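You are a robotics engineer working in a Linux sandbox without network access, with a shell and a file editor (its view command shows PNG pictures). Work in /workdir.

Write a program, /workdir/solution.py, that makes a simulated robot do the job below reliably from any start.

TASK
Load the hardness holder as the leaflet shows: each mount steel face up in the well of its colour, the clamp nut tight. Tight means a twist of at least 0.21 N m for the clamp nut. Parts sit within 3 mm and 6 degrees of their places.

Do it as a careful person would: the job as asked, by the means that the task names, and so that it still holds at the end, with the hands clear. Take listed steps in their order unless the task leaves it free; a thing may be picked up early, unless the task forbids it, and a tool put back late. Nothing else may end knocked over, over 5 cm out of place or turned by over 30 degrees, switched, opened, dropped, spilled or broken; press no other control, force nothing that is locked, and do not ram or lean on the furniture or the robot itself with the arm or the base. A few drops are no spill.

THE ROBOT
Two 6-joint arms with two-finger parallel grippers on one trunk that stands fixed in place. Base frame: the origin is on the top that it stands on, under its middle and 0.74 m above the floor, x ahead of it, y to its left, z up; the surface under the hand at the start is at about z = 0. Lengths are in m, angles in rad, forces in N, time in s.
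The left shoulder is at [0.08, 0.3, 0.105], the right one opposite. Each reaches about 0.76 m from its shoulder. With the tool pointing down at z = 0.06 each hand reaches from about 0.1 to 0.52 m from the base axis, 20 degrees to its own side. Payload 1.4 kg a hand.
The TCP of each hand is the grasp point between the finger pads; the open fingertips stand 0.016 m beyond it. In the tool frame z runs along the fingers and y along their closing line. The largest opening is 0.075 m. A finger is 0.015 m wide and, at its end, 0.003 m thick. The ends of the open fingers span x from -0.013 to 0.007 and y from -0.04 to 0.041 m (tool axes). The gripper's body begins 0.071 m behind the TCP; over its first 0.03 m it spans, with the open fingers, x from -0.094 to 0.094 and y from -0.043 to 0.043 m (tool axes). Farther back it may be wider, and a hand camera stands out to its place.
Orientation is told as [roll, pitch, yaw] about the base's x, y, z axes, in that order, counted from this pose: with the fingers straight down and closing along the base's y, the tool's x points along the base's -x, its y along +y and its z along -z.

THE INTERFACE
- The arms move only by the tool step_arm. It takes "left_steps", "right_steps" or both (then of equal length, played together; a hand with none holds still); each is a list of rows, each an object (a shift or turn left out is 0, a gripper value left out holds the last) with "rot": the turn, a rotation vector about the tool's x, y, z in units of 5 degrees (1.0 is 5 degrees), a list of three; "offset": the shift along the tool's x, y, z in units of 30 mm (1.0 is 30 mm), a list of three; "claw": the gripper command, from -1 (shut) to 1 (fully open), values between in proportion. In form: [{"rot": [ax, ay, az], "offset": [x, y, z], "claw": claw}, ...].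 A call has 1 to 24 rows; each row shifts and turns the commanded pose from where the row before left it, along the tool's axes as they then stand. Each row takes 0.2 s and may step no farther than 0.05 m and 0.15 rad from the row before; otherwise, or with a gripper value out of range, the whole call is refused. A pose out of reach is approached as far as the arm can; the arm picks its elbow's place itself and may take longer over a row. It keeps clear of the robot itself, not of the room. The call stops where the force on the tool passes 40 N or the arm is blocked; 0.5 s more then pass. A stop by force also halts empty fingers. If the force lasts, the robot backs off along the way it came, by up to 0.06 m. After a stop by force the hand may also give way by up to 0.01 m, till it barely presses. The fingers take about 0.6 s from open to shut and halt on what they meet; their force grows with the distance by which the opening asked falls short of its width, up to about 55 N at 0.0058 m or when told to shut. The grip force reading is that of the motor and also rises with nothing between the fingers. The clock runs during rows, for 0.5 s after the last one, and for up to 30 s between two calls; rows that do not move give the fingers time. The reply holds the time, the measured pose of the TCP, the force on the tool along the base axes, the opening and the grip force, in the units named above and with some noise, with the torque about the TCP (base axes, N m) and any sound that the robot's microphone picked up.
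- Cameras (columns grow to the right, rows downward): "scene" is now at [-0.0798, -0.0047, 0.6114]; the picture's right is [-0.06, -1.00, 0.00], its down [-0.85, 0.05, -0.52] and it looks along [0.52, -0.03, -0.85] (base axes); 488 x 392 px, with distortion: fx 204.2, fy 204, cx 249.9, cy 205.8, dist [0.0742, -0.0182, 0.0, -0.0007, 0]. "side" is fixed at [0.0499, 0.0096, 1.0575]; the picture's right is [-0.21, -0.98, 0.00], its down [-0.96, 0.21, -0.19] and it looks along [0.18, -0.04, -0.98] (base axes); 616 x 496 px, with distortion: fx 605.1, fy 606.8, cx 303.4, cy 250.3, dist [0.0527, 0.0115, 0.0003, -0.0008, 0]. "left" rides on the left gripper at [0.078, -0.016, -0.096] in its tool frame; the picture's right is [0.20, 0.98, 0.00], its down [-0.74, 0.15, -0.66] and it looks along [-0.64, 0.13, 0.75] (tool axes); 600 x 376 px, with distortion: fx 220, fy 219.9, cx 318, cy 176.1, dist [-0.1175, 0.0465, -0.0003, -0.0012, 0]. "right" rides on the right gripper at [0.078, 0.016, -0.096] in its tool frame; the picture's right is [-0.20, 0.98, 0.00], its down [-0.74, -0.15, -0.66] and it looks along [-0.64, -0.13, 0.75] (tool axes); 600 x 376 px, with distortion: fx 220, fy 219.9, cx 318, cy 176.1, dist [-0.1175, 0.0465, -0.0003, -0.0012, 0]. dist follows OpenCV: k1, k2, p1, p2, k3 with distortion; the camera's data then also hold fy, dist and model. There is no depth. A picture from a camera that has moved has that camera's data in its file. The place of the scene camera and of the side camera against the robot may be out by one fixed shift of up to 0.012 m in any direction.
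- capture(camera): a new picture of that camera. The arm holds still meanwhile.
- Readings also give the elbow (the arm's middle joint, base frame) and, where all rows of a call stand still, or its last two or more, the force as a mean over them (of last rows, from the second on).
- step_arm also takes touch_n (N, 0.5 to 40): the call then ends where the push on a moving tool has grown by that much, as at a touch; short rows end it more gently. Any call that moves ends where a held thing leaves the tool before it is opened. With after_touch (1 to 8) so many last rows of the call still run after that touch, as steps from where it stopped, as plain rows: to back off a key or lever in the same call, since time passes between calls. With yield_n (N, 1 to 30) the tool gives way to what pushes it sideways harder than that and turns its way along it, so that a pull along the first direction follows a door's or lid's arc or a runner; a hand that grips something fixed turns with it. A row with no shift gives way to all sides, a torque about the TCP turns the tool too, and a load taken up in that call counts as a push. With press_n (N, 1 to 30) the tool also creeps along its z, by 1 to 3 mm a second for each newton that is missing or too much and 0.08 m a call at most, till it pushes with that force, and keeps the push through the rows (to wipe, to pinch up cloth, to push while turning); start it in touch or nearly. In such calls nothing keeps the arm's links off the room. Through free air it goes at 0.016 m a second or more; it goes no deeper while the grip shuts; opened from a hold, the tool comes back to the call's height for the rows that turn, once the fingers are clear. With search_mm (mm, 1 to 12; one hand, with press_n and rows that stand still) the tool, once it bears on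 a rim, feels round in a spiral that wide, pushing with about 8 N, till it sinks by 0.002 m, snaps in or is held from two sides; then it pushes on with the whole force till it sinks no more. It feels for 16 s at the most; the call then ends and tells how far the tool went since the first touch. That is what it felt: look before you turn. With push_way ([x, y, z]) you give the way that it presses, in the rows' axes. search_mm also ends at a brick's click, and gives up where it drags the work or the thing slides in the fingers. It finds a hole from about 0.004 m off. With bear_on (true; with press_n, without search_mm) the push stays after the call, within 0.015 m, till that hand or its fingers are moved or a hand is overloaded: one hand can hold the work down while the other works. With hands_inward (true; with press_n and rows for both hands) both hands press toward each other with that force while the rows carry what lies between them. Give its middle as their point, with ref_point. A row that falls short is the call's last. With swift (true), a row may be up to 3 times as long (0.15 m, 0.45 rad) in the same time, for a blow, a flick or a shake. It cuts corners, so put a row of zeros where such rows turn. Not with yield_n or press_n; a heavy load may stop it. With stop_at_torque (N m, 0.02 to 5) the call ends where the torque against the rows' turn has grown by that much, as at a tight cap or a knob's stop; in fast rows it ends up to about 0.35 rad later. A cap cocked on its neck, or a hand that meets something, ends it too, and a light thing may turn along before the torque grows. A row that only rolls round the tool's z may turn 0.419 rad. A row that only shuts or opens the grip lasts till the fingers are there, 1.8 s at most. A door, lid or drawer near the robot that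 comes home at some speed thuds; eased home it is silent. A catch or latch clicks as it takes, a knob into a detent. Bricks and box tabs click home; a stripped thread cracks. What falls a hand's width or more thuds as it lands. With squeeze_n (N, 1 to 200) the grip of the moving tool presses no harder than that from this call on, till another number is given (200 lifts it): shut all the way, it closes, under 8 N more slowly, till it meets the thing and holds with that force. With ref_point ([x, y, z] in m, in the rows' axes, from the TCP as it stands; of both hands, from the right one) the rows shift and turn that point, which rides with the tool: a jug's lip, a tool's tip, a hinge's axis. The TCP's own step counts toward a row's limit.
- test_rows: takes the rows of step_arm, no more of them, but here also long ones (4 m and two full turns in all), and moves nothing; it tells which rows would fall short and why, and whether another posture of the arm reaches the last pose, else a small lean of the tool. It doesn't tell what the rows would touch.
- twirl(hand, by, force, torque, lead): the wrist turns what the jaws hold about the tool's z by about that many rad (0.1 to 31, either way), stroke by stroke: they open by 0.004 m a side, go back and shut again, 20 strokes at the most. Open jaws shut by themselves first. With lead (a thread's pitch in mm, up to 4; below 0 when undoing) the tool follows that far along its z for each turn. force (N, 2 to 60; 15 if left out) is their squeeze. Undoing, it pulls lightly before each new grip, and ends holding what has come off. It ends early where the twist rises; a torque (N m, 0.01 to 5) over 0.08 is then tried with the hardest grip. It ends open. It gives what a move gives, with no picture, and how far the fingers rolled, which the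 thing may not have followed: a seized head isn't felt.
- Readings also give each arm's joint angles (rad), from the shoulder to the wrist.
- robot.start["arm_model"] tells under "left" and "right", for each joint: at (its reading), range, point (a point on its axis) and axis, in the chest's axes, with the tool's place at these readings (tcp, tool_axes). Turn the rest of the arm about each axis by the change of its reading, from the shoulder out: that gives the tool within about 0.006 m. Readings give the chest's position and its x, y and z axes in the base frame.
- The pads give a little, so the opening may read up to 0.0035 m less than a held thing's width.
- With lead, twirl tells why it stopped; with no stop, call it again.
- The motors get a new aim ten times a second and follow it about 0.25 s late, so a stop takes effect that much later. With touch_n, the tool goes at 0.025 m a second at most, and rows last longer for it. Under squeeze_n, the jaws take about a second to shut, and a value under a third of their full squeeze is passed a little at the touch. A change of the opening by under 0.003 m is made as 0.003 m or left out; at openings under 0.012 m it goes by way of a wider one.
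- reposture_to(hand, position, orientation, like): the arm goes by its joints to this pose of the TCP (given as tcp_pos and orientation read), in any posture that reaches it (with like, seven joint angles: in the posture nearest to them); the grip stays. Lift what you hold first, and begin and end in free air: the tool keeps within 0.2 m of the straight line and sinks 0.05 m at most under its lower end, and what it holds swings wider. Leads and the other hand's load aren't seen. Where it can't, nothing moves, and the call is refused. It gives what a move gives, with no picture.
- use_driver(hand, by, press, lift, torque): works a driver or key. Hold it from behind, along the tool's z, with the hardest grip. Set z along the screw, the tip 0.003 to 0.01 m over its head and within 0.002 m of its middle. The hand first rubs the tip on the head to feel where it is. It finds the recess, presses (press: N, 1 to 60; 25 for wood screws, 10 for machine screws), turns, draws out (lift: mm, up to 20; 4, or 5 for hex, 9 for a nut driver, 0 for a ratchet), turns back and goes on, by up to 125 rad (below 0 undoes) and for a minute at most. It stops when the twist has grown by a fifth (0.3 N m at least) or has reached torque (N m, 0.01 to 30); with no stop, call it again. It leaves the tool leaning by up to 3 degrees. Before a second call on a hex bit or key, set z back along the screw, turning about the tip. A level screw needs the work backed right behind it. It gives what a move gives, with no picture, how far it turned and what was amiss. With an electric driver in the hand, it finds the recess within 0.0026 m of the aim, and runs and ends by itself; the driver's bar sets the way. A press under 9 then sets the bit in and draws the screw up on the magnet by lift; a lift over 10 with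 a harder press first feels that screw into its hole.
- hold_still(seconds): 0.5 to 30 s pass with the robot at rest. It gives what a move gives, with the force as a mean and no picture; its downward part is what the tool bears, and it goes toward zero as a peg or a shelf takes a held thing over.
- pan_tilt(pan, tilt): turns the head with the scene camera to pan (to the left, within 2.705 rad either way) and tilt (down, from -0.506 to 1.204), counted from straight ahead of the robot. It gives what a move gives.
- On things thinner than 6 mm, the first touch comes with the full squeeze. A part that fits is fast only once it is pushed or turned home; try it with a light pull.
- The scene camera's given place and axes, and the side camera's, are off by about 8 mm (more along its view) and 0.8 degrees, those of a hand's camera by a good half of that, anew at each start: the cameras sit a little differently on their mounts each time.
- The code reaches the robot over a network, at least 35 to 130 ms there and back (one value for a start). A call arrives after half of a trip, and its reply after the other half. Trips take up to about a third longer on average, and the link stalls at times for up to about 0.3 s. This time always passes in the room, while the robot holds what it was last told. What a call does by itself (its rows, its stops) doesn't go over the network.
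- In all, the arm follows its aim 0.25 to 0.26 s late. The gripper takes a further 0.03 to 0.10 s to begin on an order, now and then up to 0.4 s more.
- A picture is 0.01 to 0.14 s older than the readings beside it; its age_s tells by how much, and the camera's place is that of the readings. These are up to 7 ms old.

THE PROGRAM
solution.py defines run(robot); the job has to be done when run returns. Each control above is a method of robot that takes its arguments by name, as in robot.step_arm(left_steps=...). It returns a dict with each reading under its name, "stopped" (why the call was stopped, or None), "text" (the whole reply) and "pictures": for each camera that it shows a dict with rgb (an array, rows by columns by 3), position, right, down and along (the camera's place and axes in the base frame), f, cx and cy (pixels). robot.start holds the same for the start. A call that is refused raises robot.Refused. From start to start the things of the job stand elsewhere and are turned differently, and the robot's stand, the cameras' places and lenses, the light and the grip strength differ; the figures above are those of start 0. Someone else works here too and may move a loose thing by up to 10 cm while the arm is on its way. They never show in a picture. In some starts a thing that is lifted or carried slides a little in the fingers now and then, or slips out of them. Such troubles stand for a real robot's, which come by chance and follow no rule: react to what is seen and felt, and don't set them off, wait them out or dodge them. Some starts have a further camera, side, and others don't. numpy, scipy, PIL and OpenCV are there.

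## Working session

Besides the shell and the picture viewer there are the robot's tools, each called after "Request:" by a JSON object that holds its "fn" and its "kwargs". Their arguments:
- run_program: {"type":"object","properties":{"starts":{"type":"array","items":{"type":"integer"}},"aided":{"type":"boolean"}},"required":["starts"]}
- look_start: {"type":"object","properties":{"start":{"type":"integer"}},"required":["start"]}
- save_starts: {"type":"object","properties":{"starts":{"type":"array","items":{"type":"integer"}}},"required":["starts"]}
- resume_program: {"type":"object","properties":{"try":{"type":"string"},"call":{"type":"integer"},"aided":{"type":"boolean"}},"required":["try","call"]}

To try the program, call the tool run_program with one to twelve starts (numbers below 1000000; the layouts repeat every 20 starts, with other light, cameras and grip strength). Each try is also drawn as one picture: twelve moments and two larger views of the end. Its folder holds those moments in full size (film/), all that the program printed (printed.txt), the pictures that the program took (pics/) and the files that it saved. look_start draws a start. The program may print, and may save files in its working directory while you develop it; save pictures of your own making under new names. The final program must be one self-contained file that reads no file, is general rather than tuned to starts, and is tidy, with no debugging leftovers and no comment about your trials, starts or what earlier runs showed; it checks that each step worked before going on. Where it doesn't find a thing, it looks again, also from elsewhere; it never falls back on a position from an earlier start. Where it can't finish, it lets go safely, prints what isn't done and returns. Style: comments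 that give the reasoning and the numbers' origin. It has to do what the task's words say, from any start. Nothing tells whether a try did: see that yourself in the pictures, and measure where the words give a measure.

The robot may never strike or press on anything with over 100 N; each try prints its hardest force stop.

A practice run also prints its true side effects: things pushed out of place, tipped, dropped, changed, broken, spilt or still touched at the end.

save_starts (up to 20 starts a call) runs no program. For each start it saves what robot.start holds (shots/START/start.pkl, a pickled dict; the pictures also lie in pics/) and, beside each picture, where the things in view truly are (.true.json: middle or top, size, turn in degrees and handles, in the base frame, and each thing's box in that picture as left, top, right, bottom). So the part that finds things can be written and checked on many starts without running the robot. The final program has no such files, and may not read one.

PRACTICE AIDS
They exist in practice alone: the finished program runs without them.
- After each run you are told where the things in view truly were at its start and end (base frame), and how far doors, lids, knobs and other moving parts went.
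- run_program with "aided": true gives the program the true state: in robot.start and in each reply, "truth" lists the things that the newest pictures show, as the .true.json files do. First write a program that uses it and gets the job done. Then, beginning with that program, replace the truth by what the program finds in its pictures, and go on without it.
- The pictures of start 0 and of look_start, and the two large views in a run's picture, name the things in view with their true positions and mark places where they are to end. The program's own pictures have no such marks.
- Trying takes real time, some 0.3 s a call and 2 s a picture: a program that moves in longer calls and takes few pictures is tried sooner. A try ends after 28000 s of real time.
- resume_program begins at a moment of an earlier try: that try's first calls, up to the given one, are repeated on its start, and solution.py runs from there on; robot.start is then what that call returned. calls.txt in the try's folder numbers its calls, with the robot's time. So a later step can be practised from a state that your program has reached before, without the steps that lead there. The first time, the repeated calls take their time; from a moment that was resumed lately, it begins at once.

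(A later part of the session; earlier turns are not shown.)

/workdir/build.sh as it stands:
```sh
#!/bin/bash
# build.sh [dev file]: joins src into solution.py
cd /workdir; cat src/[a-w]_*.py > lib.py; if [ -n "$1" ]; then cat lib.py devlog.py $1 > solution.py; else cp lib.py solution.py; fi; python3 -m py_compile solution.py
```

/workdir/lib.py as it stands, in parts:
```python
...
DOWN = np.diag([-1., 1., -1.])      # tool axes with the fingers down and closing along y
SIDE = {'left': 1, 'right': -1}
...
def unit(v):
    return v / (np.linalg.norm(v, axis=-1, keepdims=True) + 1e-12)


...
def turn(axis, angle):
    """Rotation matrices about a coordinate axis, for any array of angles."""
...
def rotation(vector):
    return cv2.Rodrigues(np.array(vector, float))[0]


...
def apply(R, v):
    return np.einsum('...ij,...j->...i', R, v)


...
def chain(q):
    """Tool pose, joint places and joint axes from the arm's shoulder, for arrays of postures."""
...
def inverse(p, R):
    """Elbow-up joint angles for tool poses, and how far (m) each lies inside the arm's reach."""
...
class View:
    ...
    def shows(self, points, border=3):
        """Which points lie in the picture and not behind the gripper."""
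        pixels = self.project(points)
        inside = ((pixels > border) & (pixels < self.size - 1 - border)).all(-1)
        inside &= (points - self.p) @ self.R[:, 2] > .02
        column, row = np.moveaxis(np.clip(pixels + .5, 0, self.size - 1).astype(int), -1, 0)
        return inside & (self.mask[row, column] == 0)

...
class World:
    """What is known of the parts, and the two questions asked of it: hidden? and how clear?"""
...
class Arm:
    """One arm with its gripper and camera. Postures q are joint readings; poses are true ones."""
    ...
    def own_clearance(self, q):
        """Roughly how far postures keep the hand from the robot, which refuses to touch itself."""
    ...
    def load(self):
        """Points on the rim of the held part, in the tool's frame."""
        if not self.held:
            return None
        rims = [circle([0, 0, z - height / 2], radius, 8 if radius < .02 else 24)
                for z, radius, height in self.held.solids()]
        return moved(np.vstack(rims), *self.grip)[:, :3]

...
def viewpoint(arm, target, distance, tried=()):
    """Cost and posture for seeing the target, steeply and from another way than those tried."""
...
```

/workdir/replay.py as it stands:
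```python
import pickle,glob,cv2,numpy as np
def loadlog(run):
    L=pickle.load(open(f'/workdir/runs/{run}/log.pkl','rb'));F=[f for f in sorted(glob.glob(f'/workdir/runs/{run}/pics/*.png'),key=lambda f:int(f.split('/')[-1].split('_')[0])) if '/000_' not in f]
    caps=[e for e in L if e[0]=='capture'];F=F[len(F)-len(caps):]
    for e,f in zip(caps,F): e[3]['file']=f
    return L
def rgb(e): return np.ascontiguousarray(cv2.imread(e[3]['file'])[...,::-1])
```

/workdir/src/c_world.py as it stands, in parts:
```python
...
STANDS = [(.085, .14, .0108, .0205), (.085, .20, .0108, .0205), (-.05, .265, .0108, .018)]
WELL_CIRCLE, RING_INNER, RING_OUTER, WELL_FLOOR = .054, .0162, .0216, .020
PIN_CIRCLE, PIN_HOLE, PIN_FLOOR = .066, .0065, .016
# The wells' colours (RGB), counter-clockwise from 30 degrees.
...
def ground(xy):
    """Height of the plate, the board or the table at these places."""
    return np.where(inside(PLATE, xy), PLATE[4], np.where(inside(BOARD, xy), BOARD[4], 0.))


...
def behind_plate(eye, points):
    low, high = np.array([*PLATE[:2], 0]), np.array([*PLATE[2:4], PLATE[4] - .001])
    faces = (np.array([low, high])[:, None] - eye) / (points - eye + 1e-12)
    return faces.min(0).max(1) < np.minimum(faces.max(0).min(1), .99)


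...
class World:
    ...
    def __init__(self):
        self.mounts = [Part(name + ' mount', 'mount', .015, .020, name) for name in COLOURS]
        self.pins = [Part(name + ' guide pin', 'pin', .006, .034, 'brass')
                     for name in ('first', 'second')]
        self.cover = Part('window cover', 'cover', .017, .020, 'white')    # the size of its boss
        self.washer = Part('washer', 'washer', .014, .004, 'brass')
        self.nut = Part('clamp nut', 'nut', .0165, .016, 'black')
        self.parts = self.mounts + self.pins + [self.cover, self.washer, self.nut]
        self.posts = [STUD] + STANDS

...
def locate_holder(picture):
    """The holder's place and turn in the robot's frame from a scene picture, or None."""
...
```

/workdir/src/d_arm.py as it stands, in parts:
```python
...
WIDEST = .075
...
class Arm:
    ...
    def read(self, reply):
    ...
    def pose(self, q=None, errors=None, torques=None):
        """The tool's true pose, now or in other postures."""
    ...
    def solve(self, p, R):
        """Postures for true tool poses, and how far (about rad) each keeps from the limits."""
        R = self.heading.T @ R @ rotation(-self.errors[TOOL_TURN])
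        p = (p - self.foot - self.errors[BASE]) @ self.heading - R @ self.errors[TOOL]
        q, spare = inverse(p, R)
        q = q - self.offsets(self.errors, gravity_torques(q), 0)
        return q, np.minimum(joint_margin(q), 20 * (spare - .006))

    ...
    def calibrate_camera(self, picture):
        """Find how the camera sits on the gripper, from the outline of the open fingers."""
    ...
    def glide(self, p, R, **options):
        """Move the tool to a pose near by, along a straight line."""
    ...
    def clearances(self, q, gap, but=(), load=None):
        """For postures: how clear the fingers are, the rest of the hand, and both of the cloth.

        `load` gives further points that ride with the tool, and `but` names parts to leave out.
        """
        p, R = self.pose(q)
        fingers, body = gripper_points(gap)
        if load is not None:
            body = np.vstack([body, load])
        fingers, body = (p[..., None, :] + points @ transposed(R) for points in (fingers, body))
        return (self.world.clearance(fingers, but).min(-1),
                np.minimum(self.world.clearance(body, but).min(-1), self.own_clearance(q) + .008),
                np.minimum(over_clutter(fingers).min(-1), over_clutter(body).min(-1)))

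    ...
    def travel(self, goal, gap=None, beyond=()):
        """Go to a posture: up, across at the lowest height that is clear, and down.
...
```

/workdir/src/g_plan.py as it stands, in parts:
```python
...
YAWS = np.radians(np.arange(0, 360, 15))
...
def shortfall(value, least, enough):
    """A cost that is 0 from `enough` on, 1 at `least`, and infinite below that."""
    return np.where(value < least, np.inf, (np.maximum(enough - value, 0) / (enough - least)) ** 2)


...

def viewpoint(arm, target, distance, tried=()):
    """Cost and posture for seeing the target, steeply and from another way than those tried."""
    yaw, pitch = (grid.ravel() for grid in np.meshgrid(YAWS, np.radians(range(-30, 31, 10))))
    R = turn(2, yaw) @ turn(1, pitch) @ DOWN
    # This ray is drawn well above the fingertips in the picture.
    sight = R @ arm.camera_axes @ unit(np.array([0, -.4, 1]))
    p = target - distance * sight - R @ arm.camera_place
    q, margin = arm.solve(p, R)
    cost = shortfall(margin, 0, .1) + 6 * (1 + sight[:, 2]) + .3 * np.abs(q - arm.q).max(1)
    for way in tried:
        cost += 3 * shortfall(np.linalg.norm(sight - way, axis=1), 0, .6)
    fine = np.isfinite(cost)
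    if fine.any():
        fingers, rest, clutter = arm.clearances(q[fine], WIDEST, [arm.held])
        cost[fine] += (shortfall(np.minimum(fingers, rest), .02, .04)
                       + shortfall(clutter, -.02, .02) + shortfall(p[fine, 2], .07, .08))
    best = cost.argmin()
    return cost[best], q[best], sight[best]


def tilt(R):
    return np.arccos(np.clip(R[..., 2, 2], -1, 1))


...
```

View /workdir/v/a.png

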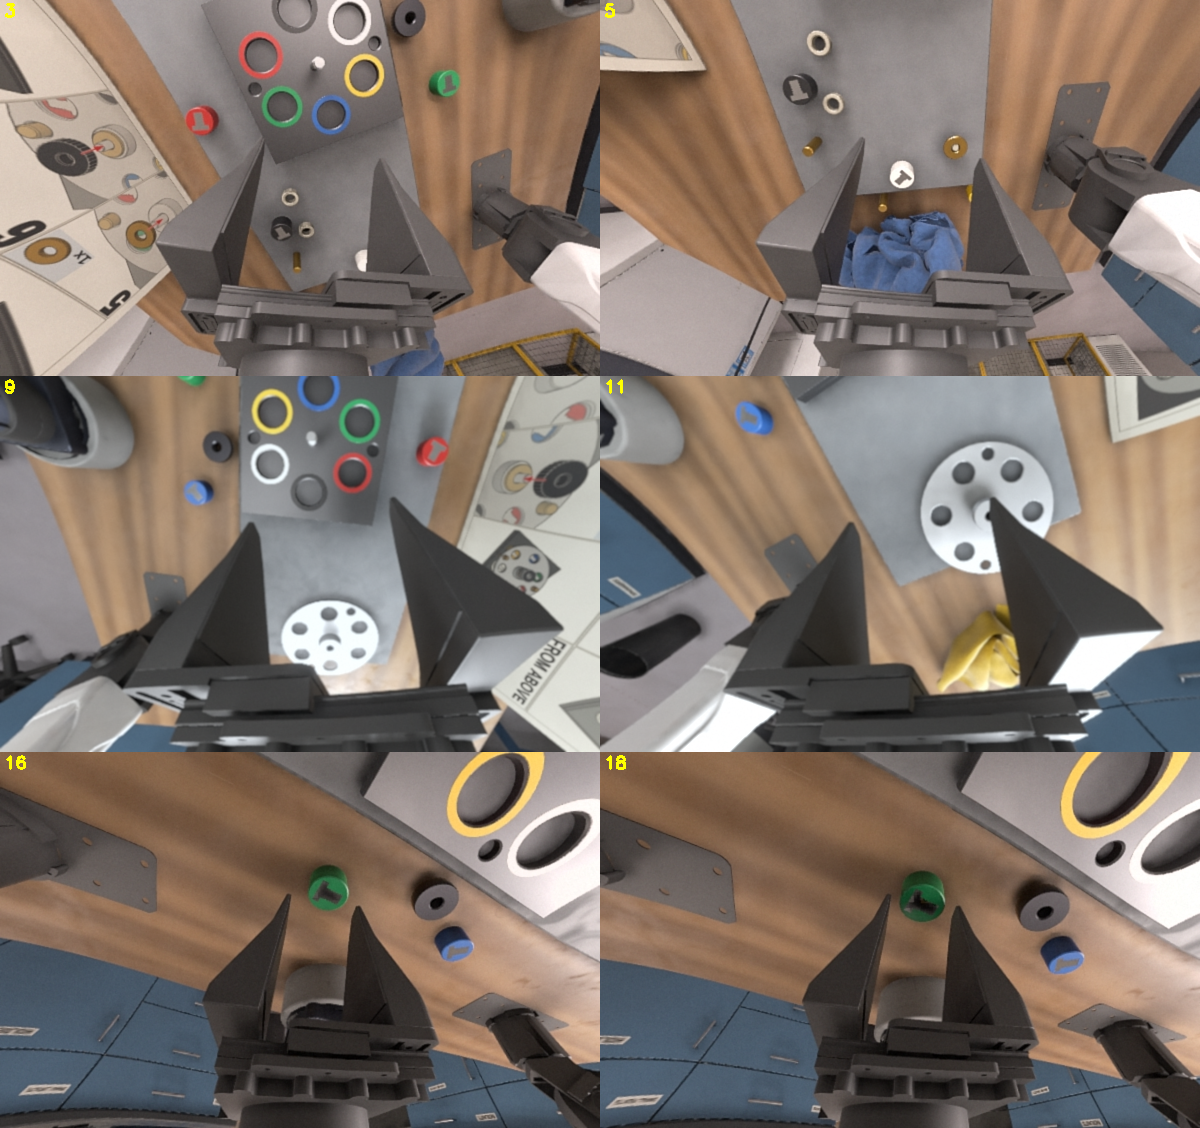

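```bash
cd /workdir && cat > t6.py <<'E'
from replay import *
import lib as S,numpy as np,pickle
from scipy.spatial.transform import Rotation
np.set_printoptions(precision=3,suppress=True,linewidth=200)
L=loadlog('010_start15')
st=L[0][1]
class R: start=st
w=S.World();a=S.Arm(R,'left',w,np.array([.28,0,0]),np.eye(3))
p,Rm=S.chain(a.q)[:2]
for e in L[1:21]:
    if e[0]=='step_arm' and 'left_steps' in e[2]:
        for r in e[2]['left_steps']:
            p=p+Rm@(np.array(r.get('offset',[0,0,0]))*.03);Rm=Rm@S.rotation(np.radians(np.array(r.get('rot',[0,0,0]))*5))
            q=S.inverse(p,Rm)[0]
            if e[1]>=17:print(e[1],p+a.shoulder,q,'%.3f'%a.own_clearance(q))
print(L[19][3]['text'][-420:])
Q,y=pickle.load(open('v/self.pkl','rb'));c=a.own_clearance(Q);print(y[:10])
for k in (0,1):
  for lo in np.arange(-.03,.04,.005):
    m=(c>=lo)&(c<lo+.005)&(np.arange(900)%2==k);print(k,'%.3f'%lo,m.sum(),y[m].mean() if m.any() else '')
E
python3 t6.py
```

```text
17 [0.118 0.063 0.053] [-1.482 -0.067  0.603 -0.566 -0.035 -1.356] 0.029
17 [0.117 0.059 0.043] [-1.491 -0.045  0.625 -0.614 -0.031 -1.347] 0.022
17 [0.116 0.057 0.033] [-1.5   -0.022  0.646 -0.661 -0.027 -1.338] 0.015
17 [0.116 0.057 0.033] [-1.5   -0.022  0.646 -0.661 -0.027 -1.338] 0.015
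17 [0.116 0.057 0.033] [-1.5   -0.022  0.646 -0.661 -0.027 -1.338] 0.015
19 [0.112 0.057 0.032] [-1.499 -0.021  0.646 -0.657 -0.052 -1.34 ] 0.013
19 [0.11  0.057 0.019] [-1.502 -0.003  0.682 -0.716 -0.059 -1.335] 0.007
19 [0.11  0.057 0.019] [-1.502 -0.003  0.682 -0.716 -0.059 -1.335] 0.007
19 [0.11  0.057 0.019] [-1.502 -0.003  0.682 -0.716 -0.059 -1.335] 0.007
20 [0.11  0.057 0.019] [-1.502 -0.003  0.682 -0.716 -0.059 -1.335] 0.007
20 [0.11  0.057 0.019] [-1.502 -0.003  0.682 -0.716 -0.059 -1.335] 0.007
20 [0.11  0.057 0.019] [-1.502 -0.003  0.682 -0.716 -0.059 -1.335] 0.007
ontact_force: [-2.4, 1.8, -0.8]
right_torque: [0.07, 0.04, 0.03]
right_finger_gap: 0.0749
right_grip_force: 0.1
right_joint angles: [-0.503, 0.105, 0.0, 1.473, 1.318, 1.581, -0.003]
right_elbow: [0.1018, -0.3231, 0.3679]
left joints allow a turn about the tool's z of: [0.0, -0.349]
chest position: [-0.0001, -0.0001, 0.105]
chest axes: [[1.0, 0.0, 0.0], [0.0, 1.0, 0.0], [0.0, 0.0, 1.0]]
head pan, tilt: [-0.007, 1.037]
[ True False  True False False False False False  True False]
0 -0.030 22 1.0
0 -0.025 23 0.9130434782608695
0 -0.020 25 0.8
0 -0.015 31 0.7741935483870968
0 -0.010 34 0.7941176470588235
0 -0.005 25 0.56
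0 0.000 35 0.3142857142857143
0 0.005 24 0.125
0 0.010 37 0.13513513513513514
0 0.015 32 0.03125
0 0.020 30 0.06666666666666667
0 0.025 24 0.125
0 0.030 19 0.0
0 0.035 18 0.0
0 0.040 20 0.0
1 -0.030 6 0.8333333333333334
1 -0.025 6 1.0
1 -0.020 8 1.0
1 -0.015 5 1.0
1 -0.010 13 0.5384615384615384
1 -0.005 6 0.5
1 0.000 17 0.29411764705882354
1 0.005 13 0.0
1 0.010 18 0.16666666666666666
1 0.015 23 0.0
1 0.020 20 0.1
1 0.025 21 0.047619047619047616
1 0.030 26 0.038461538461538464
1 0.035 30 0.0
1 0.040 19 0.0
```

```bash
cd /workdir && python3 - <<'E'
import re
s=open('src/c_world.py').read()
s=s.replace("WELL_CIRCLE, RING_INNER, RING_OUTER, WELL_FLOOR = .054, .0162, .0216, .020\nPIN_CIRCLE, PIN_HOLE, PIN_FLOOR = .066, .0065, .016","WELL_CIRCLE, RING_INNER, RING_OUTER = .054, .0162, .0216\nPIN_CIRCLE, PIN_HOLE = .066, .0065\nFLOOR = .022        # of the wells and of the pins' holes")
s=s.replace("'cover', .017, .020","'cover', .018, .020")
open('src/c_world.py','w').write(s)
s=open('src/d_arm.py').read()
s=s.replace("self.own_clearance(q) + .008)","self.own_clearance(q))")
open('src/d_arm.py','w').write(s)
E
cat > e7.py <<'E'


def job(robot):
    o,R=locate_holder(robot.start['pictures']['scene']);w=World();A={h:Arm(robot,h,w,o,R) for h in SIDE}
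    park={h:np.array([.5*SIDE[h],.1,-.1,-.25,0,0]) for h in SIDE}
    V=[]
    def look(a):
        v=a.look();V.append(dict(n=robot.n,hand=a.hand,p=v.p,R=v.R,mask=np.packbits(v.mask),trusted=v.trusted,gap=a.gap));print(a.hand,robot.n,'%.2f'%v.fit.support,v.fit.used,v.trusted);return v
    for h,a in A.items():
        a.calibrate_camera(robot.start['pictures'][h]);a.glide(a.pose()[0]+[-.02,0,.05],a.pose()[1])
    A['right'].travel(park['right'])
    spots=np.mgrid[-.16:.161:.04,-.34:.381:.04,0:1].reshape(3,-1).T;spots[:,2]=ground(spots)+.01;unseen=np.ones(len(spots),bool)
    def well(v):
        ray=spots-v.p;d=np.linalg.norm(ray,axis=1)
        return np.all([v.shows(spots+o) for o in ([.018,0,0],[-.018,0,0],[0,.018,0],[0,-.018,0])],0)&(d<.36)&(ray[:,2]<-.68*d)&~behind_plate(v.p,spots)
    for h,a in A.items():
        a.travel(viewpoint(a,np.array([0,.02*a.side,.03]),.26)[1]);unseen&=~well(look(a))
        mine=spots[:,1]*a.side>-.021
        while (unseen&mine).any():
            i=np.flatnonzero(unseen&mine);first=i[np.argmin(spots[i,1]*a.side)]
            near=unseen&(np.linalg.norm(spots-spots[first],axis=1)<.13);t=spots[near].mean(0)
            c,q,_=viewpoint(a,t,.26);print('target',t*1e3,c,unseen.sum())
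            unseen[first]=False
            if not np.isfinite(c): continue
            a.travel(q);unseen&=~well(look(a))
        a.travel(park[h])
    pickle.dump(V,open('views.pkl','wb'))
E
./build.sh e7.py && for i in 0 4; do python3 mock.py $i | tail -1; grep -c target /tmp/mock/out.txt; done; cat /tmp/mock/out.txt
```

```text
calls 31 clock 56.0 real 1
12
calls 30 clock 49.3 real 1
22
left 5 0.00 0 False
target [-80.  -72.5  19.4] 0.166355974468061 123
left 7 0.00 447 False
target [-60.   40.   23.3] 0.14301847724550742 95
left 9 0.00 0 False
target [-80.  60.  20.] 0.04894917347456423 84
left 11 0.00 0 False
target [144. 156.  14.] 0.16743590823913893 78
left 13 0.00 0 False
target [-128.9  286.7   12.2] inf 63
target [-123.6  314.5   11.8] inf 62
target [-101.5  324.6   12.3] inf 61
target [-90.  330.   12.5] inf 60
target [160. 320.  10.] 0.15510042341159735 59
left 15 0.00 0 False
target [-115.6  344.4   10. ] inf 52
target [-102.2  353.3   10. ] inf 51
target [-100.  360.   10.] inf 50
target [-80. 365.  10.] 1.957311962043638 49
left 17 0.00 49 False
right 21 0.00 0 False
target [-100. -140.   15.] 1.1710263776194754 37
right 23 0.00 283 False
target [-152. -252.   10.] inf 23
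target [ 137.1 -254.3   14.3] 0.40612091281837764 22
right 25 0.00 0 False
target [-146.7 -293.3   10. ] inf 10
target [-144. -308.   10.] inf 9
target [-140. -320.   10.] inf 8
target [ -80. -324.   12.] inf 7
target [ -20. -320.   15.] 1.0453389369987585 6
right 27 0.00 59 False
target [ 160. -340.   10.] 0.2752055020355125 1
right 29 0.00 0 False
```

```bash
cd /workdir && python3 - <<'E'
s=open('src/g_plan.py').read()
a=s.index('def viewpoint');b=s.index('def tilt')
s=s[:a]+'''def viewpoint(arm, target, distance, tried=()):
    """Cost and posture for seeing the target, steeply and from another way than those tried."""
    yaw, pitch, aside, scale = (grid.ravel() for grid in np.meshgrid(
        YAWS, np.radians(range(-30, 31, 10)), (-.5, 0, .5), (.8, 1, 1.2)))
    R = turn(2, yaw) @ turn(1, pitch) @ DOWN
    # These rays are drawn well above the fingertips in the picture.
    sight = apply(R @ arm.camera_axes, unit(np.c_[aside, 0 * aside - .4, 0 * aside + 1]))
    p = target - distance * scale[:, None] * sight - R @ arm.camera_place
    q, margin = arm.solve(p, R)
    cost = (shortfall(margin, 0, .1) + 6 * (1 + sight[:, 2]) + .3 * np.abs(q - arm.q).max(1)
            + np.abs(aside) + 2 * np.abs(scale - 1))
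    for way in tried:
        cost += 3 * shortfall(np.linalg.norm(sight - way, axis=1), 0, .6)
    likely = cost.argsort()[:300]
    fingers, rest, clutter = arm.clearances(q[likely], WIDEST, [arm.held])
    cost = cost[likely] + (shortfall(np.minimum(fingers, rest), .02, .04)
                           + shortfall(clutter, -.02, .02) + shortfall(p[likely, 2], .07, .08))
    best = likely[cost.argmin()]
    return cost.min(), q[best], sight[best]


'''+s[b:]
open('src/g_plan.py','w').write(s)
E
./build.sh e7.py && for i in 0 4; do python3 mock.py $i | tail -1; grep target /tmp/mock/out.txt; done
```

```text
calls 32 clock 54.00000000000001 real 1
target [-116.7  -60.    14.2] 0.1129452964236201 127
target [102.9  48.6  25.7] 0.17424603437976077 97
target [160. 100.  10.] 0.24279724651832368 83
target [-128.9  246.7   12.2] 0.6744169488777609 79
target [ -4.4 304.4  16.7] 0.17051712738805014 62
target [-100.  380.   10.] 0.903415725753888 46
target [ 60. 380.  10.] 0.3081117907494533 44
target [-150. -220.   10.] 1.3964049641932734 33
target [-100.  -320.    12.5] 0.546002658733252 18
target [  72. -308.   18.] 0.1725851010383795 7
calls 33 clock 49.0 real 1
target [-80.  -72.5  19.4] 0.166355974468061 123
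target [-60.   40.   23.3] 0.1430184772455075 95
target [-80.  60.  20.] 0.04894917347456423 84
target [144. 156.  14.] 0.16743590823913904 78
target [-128.9  286.7   12.2] 1.4690200301538097 63
target [160. 300.  10.] 0.18618167150579518 46
target [-140.  380.   10.] 1.2119528430396422 43
target [-100. -140.   15.] 0.606851491128847 37
target [ 137.1 -254.3   14.3] 0.20227812711762944 20
target [-131.4 -305.7   10. ] 1.4471592617577578 9
target [  40. -260.   20.] 0.16908390108345742 2
```

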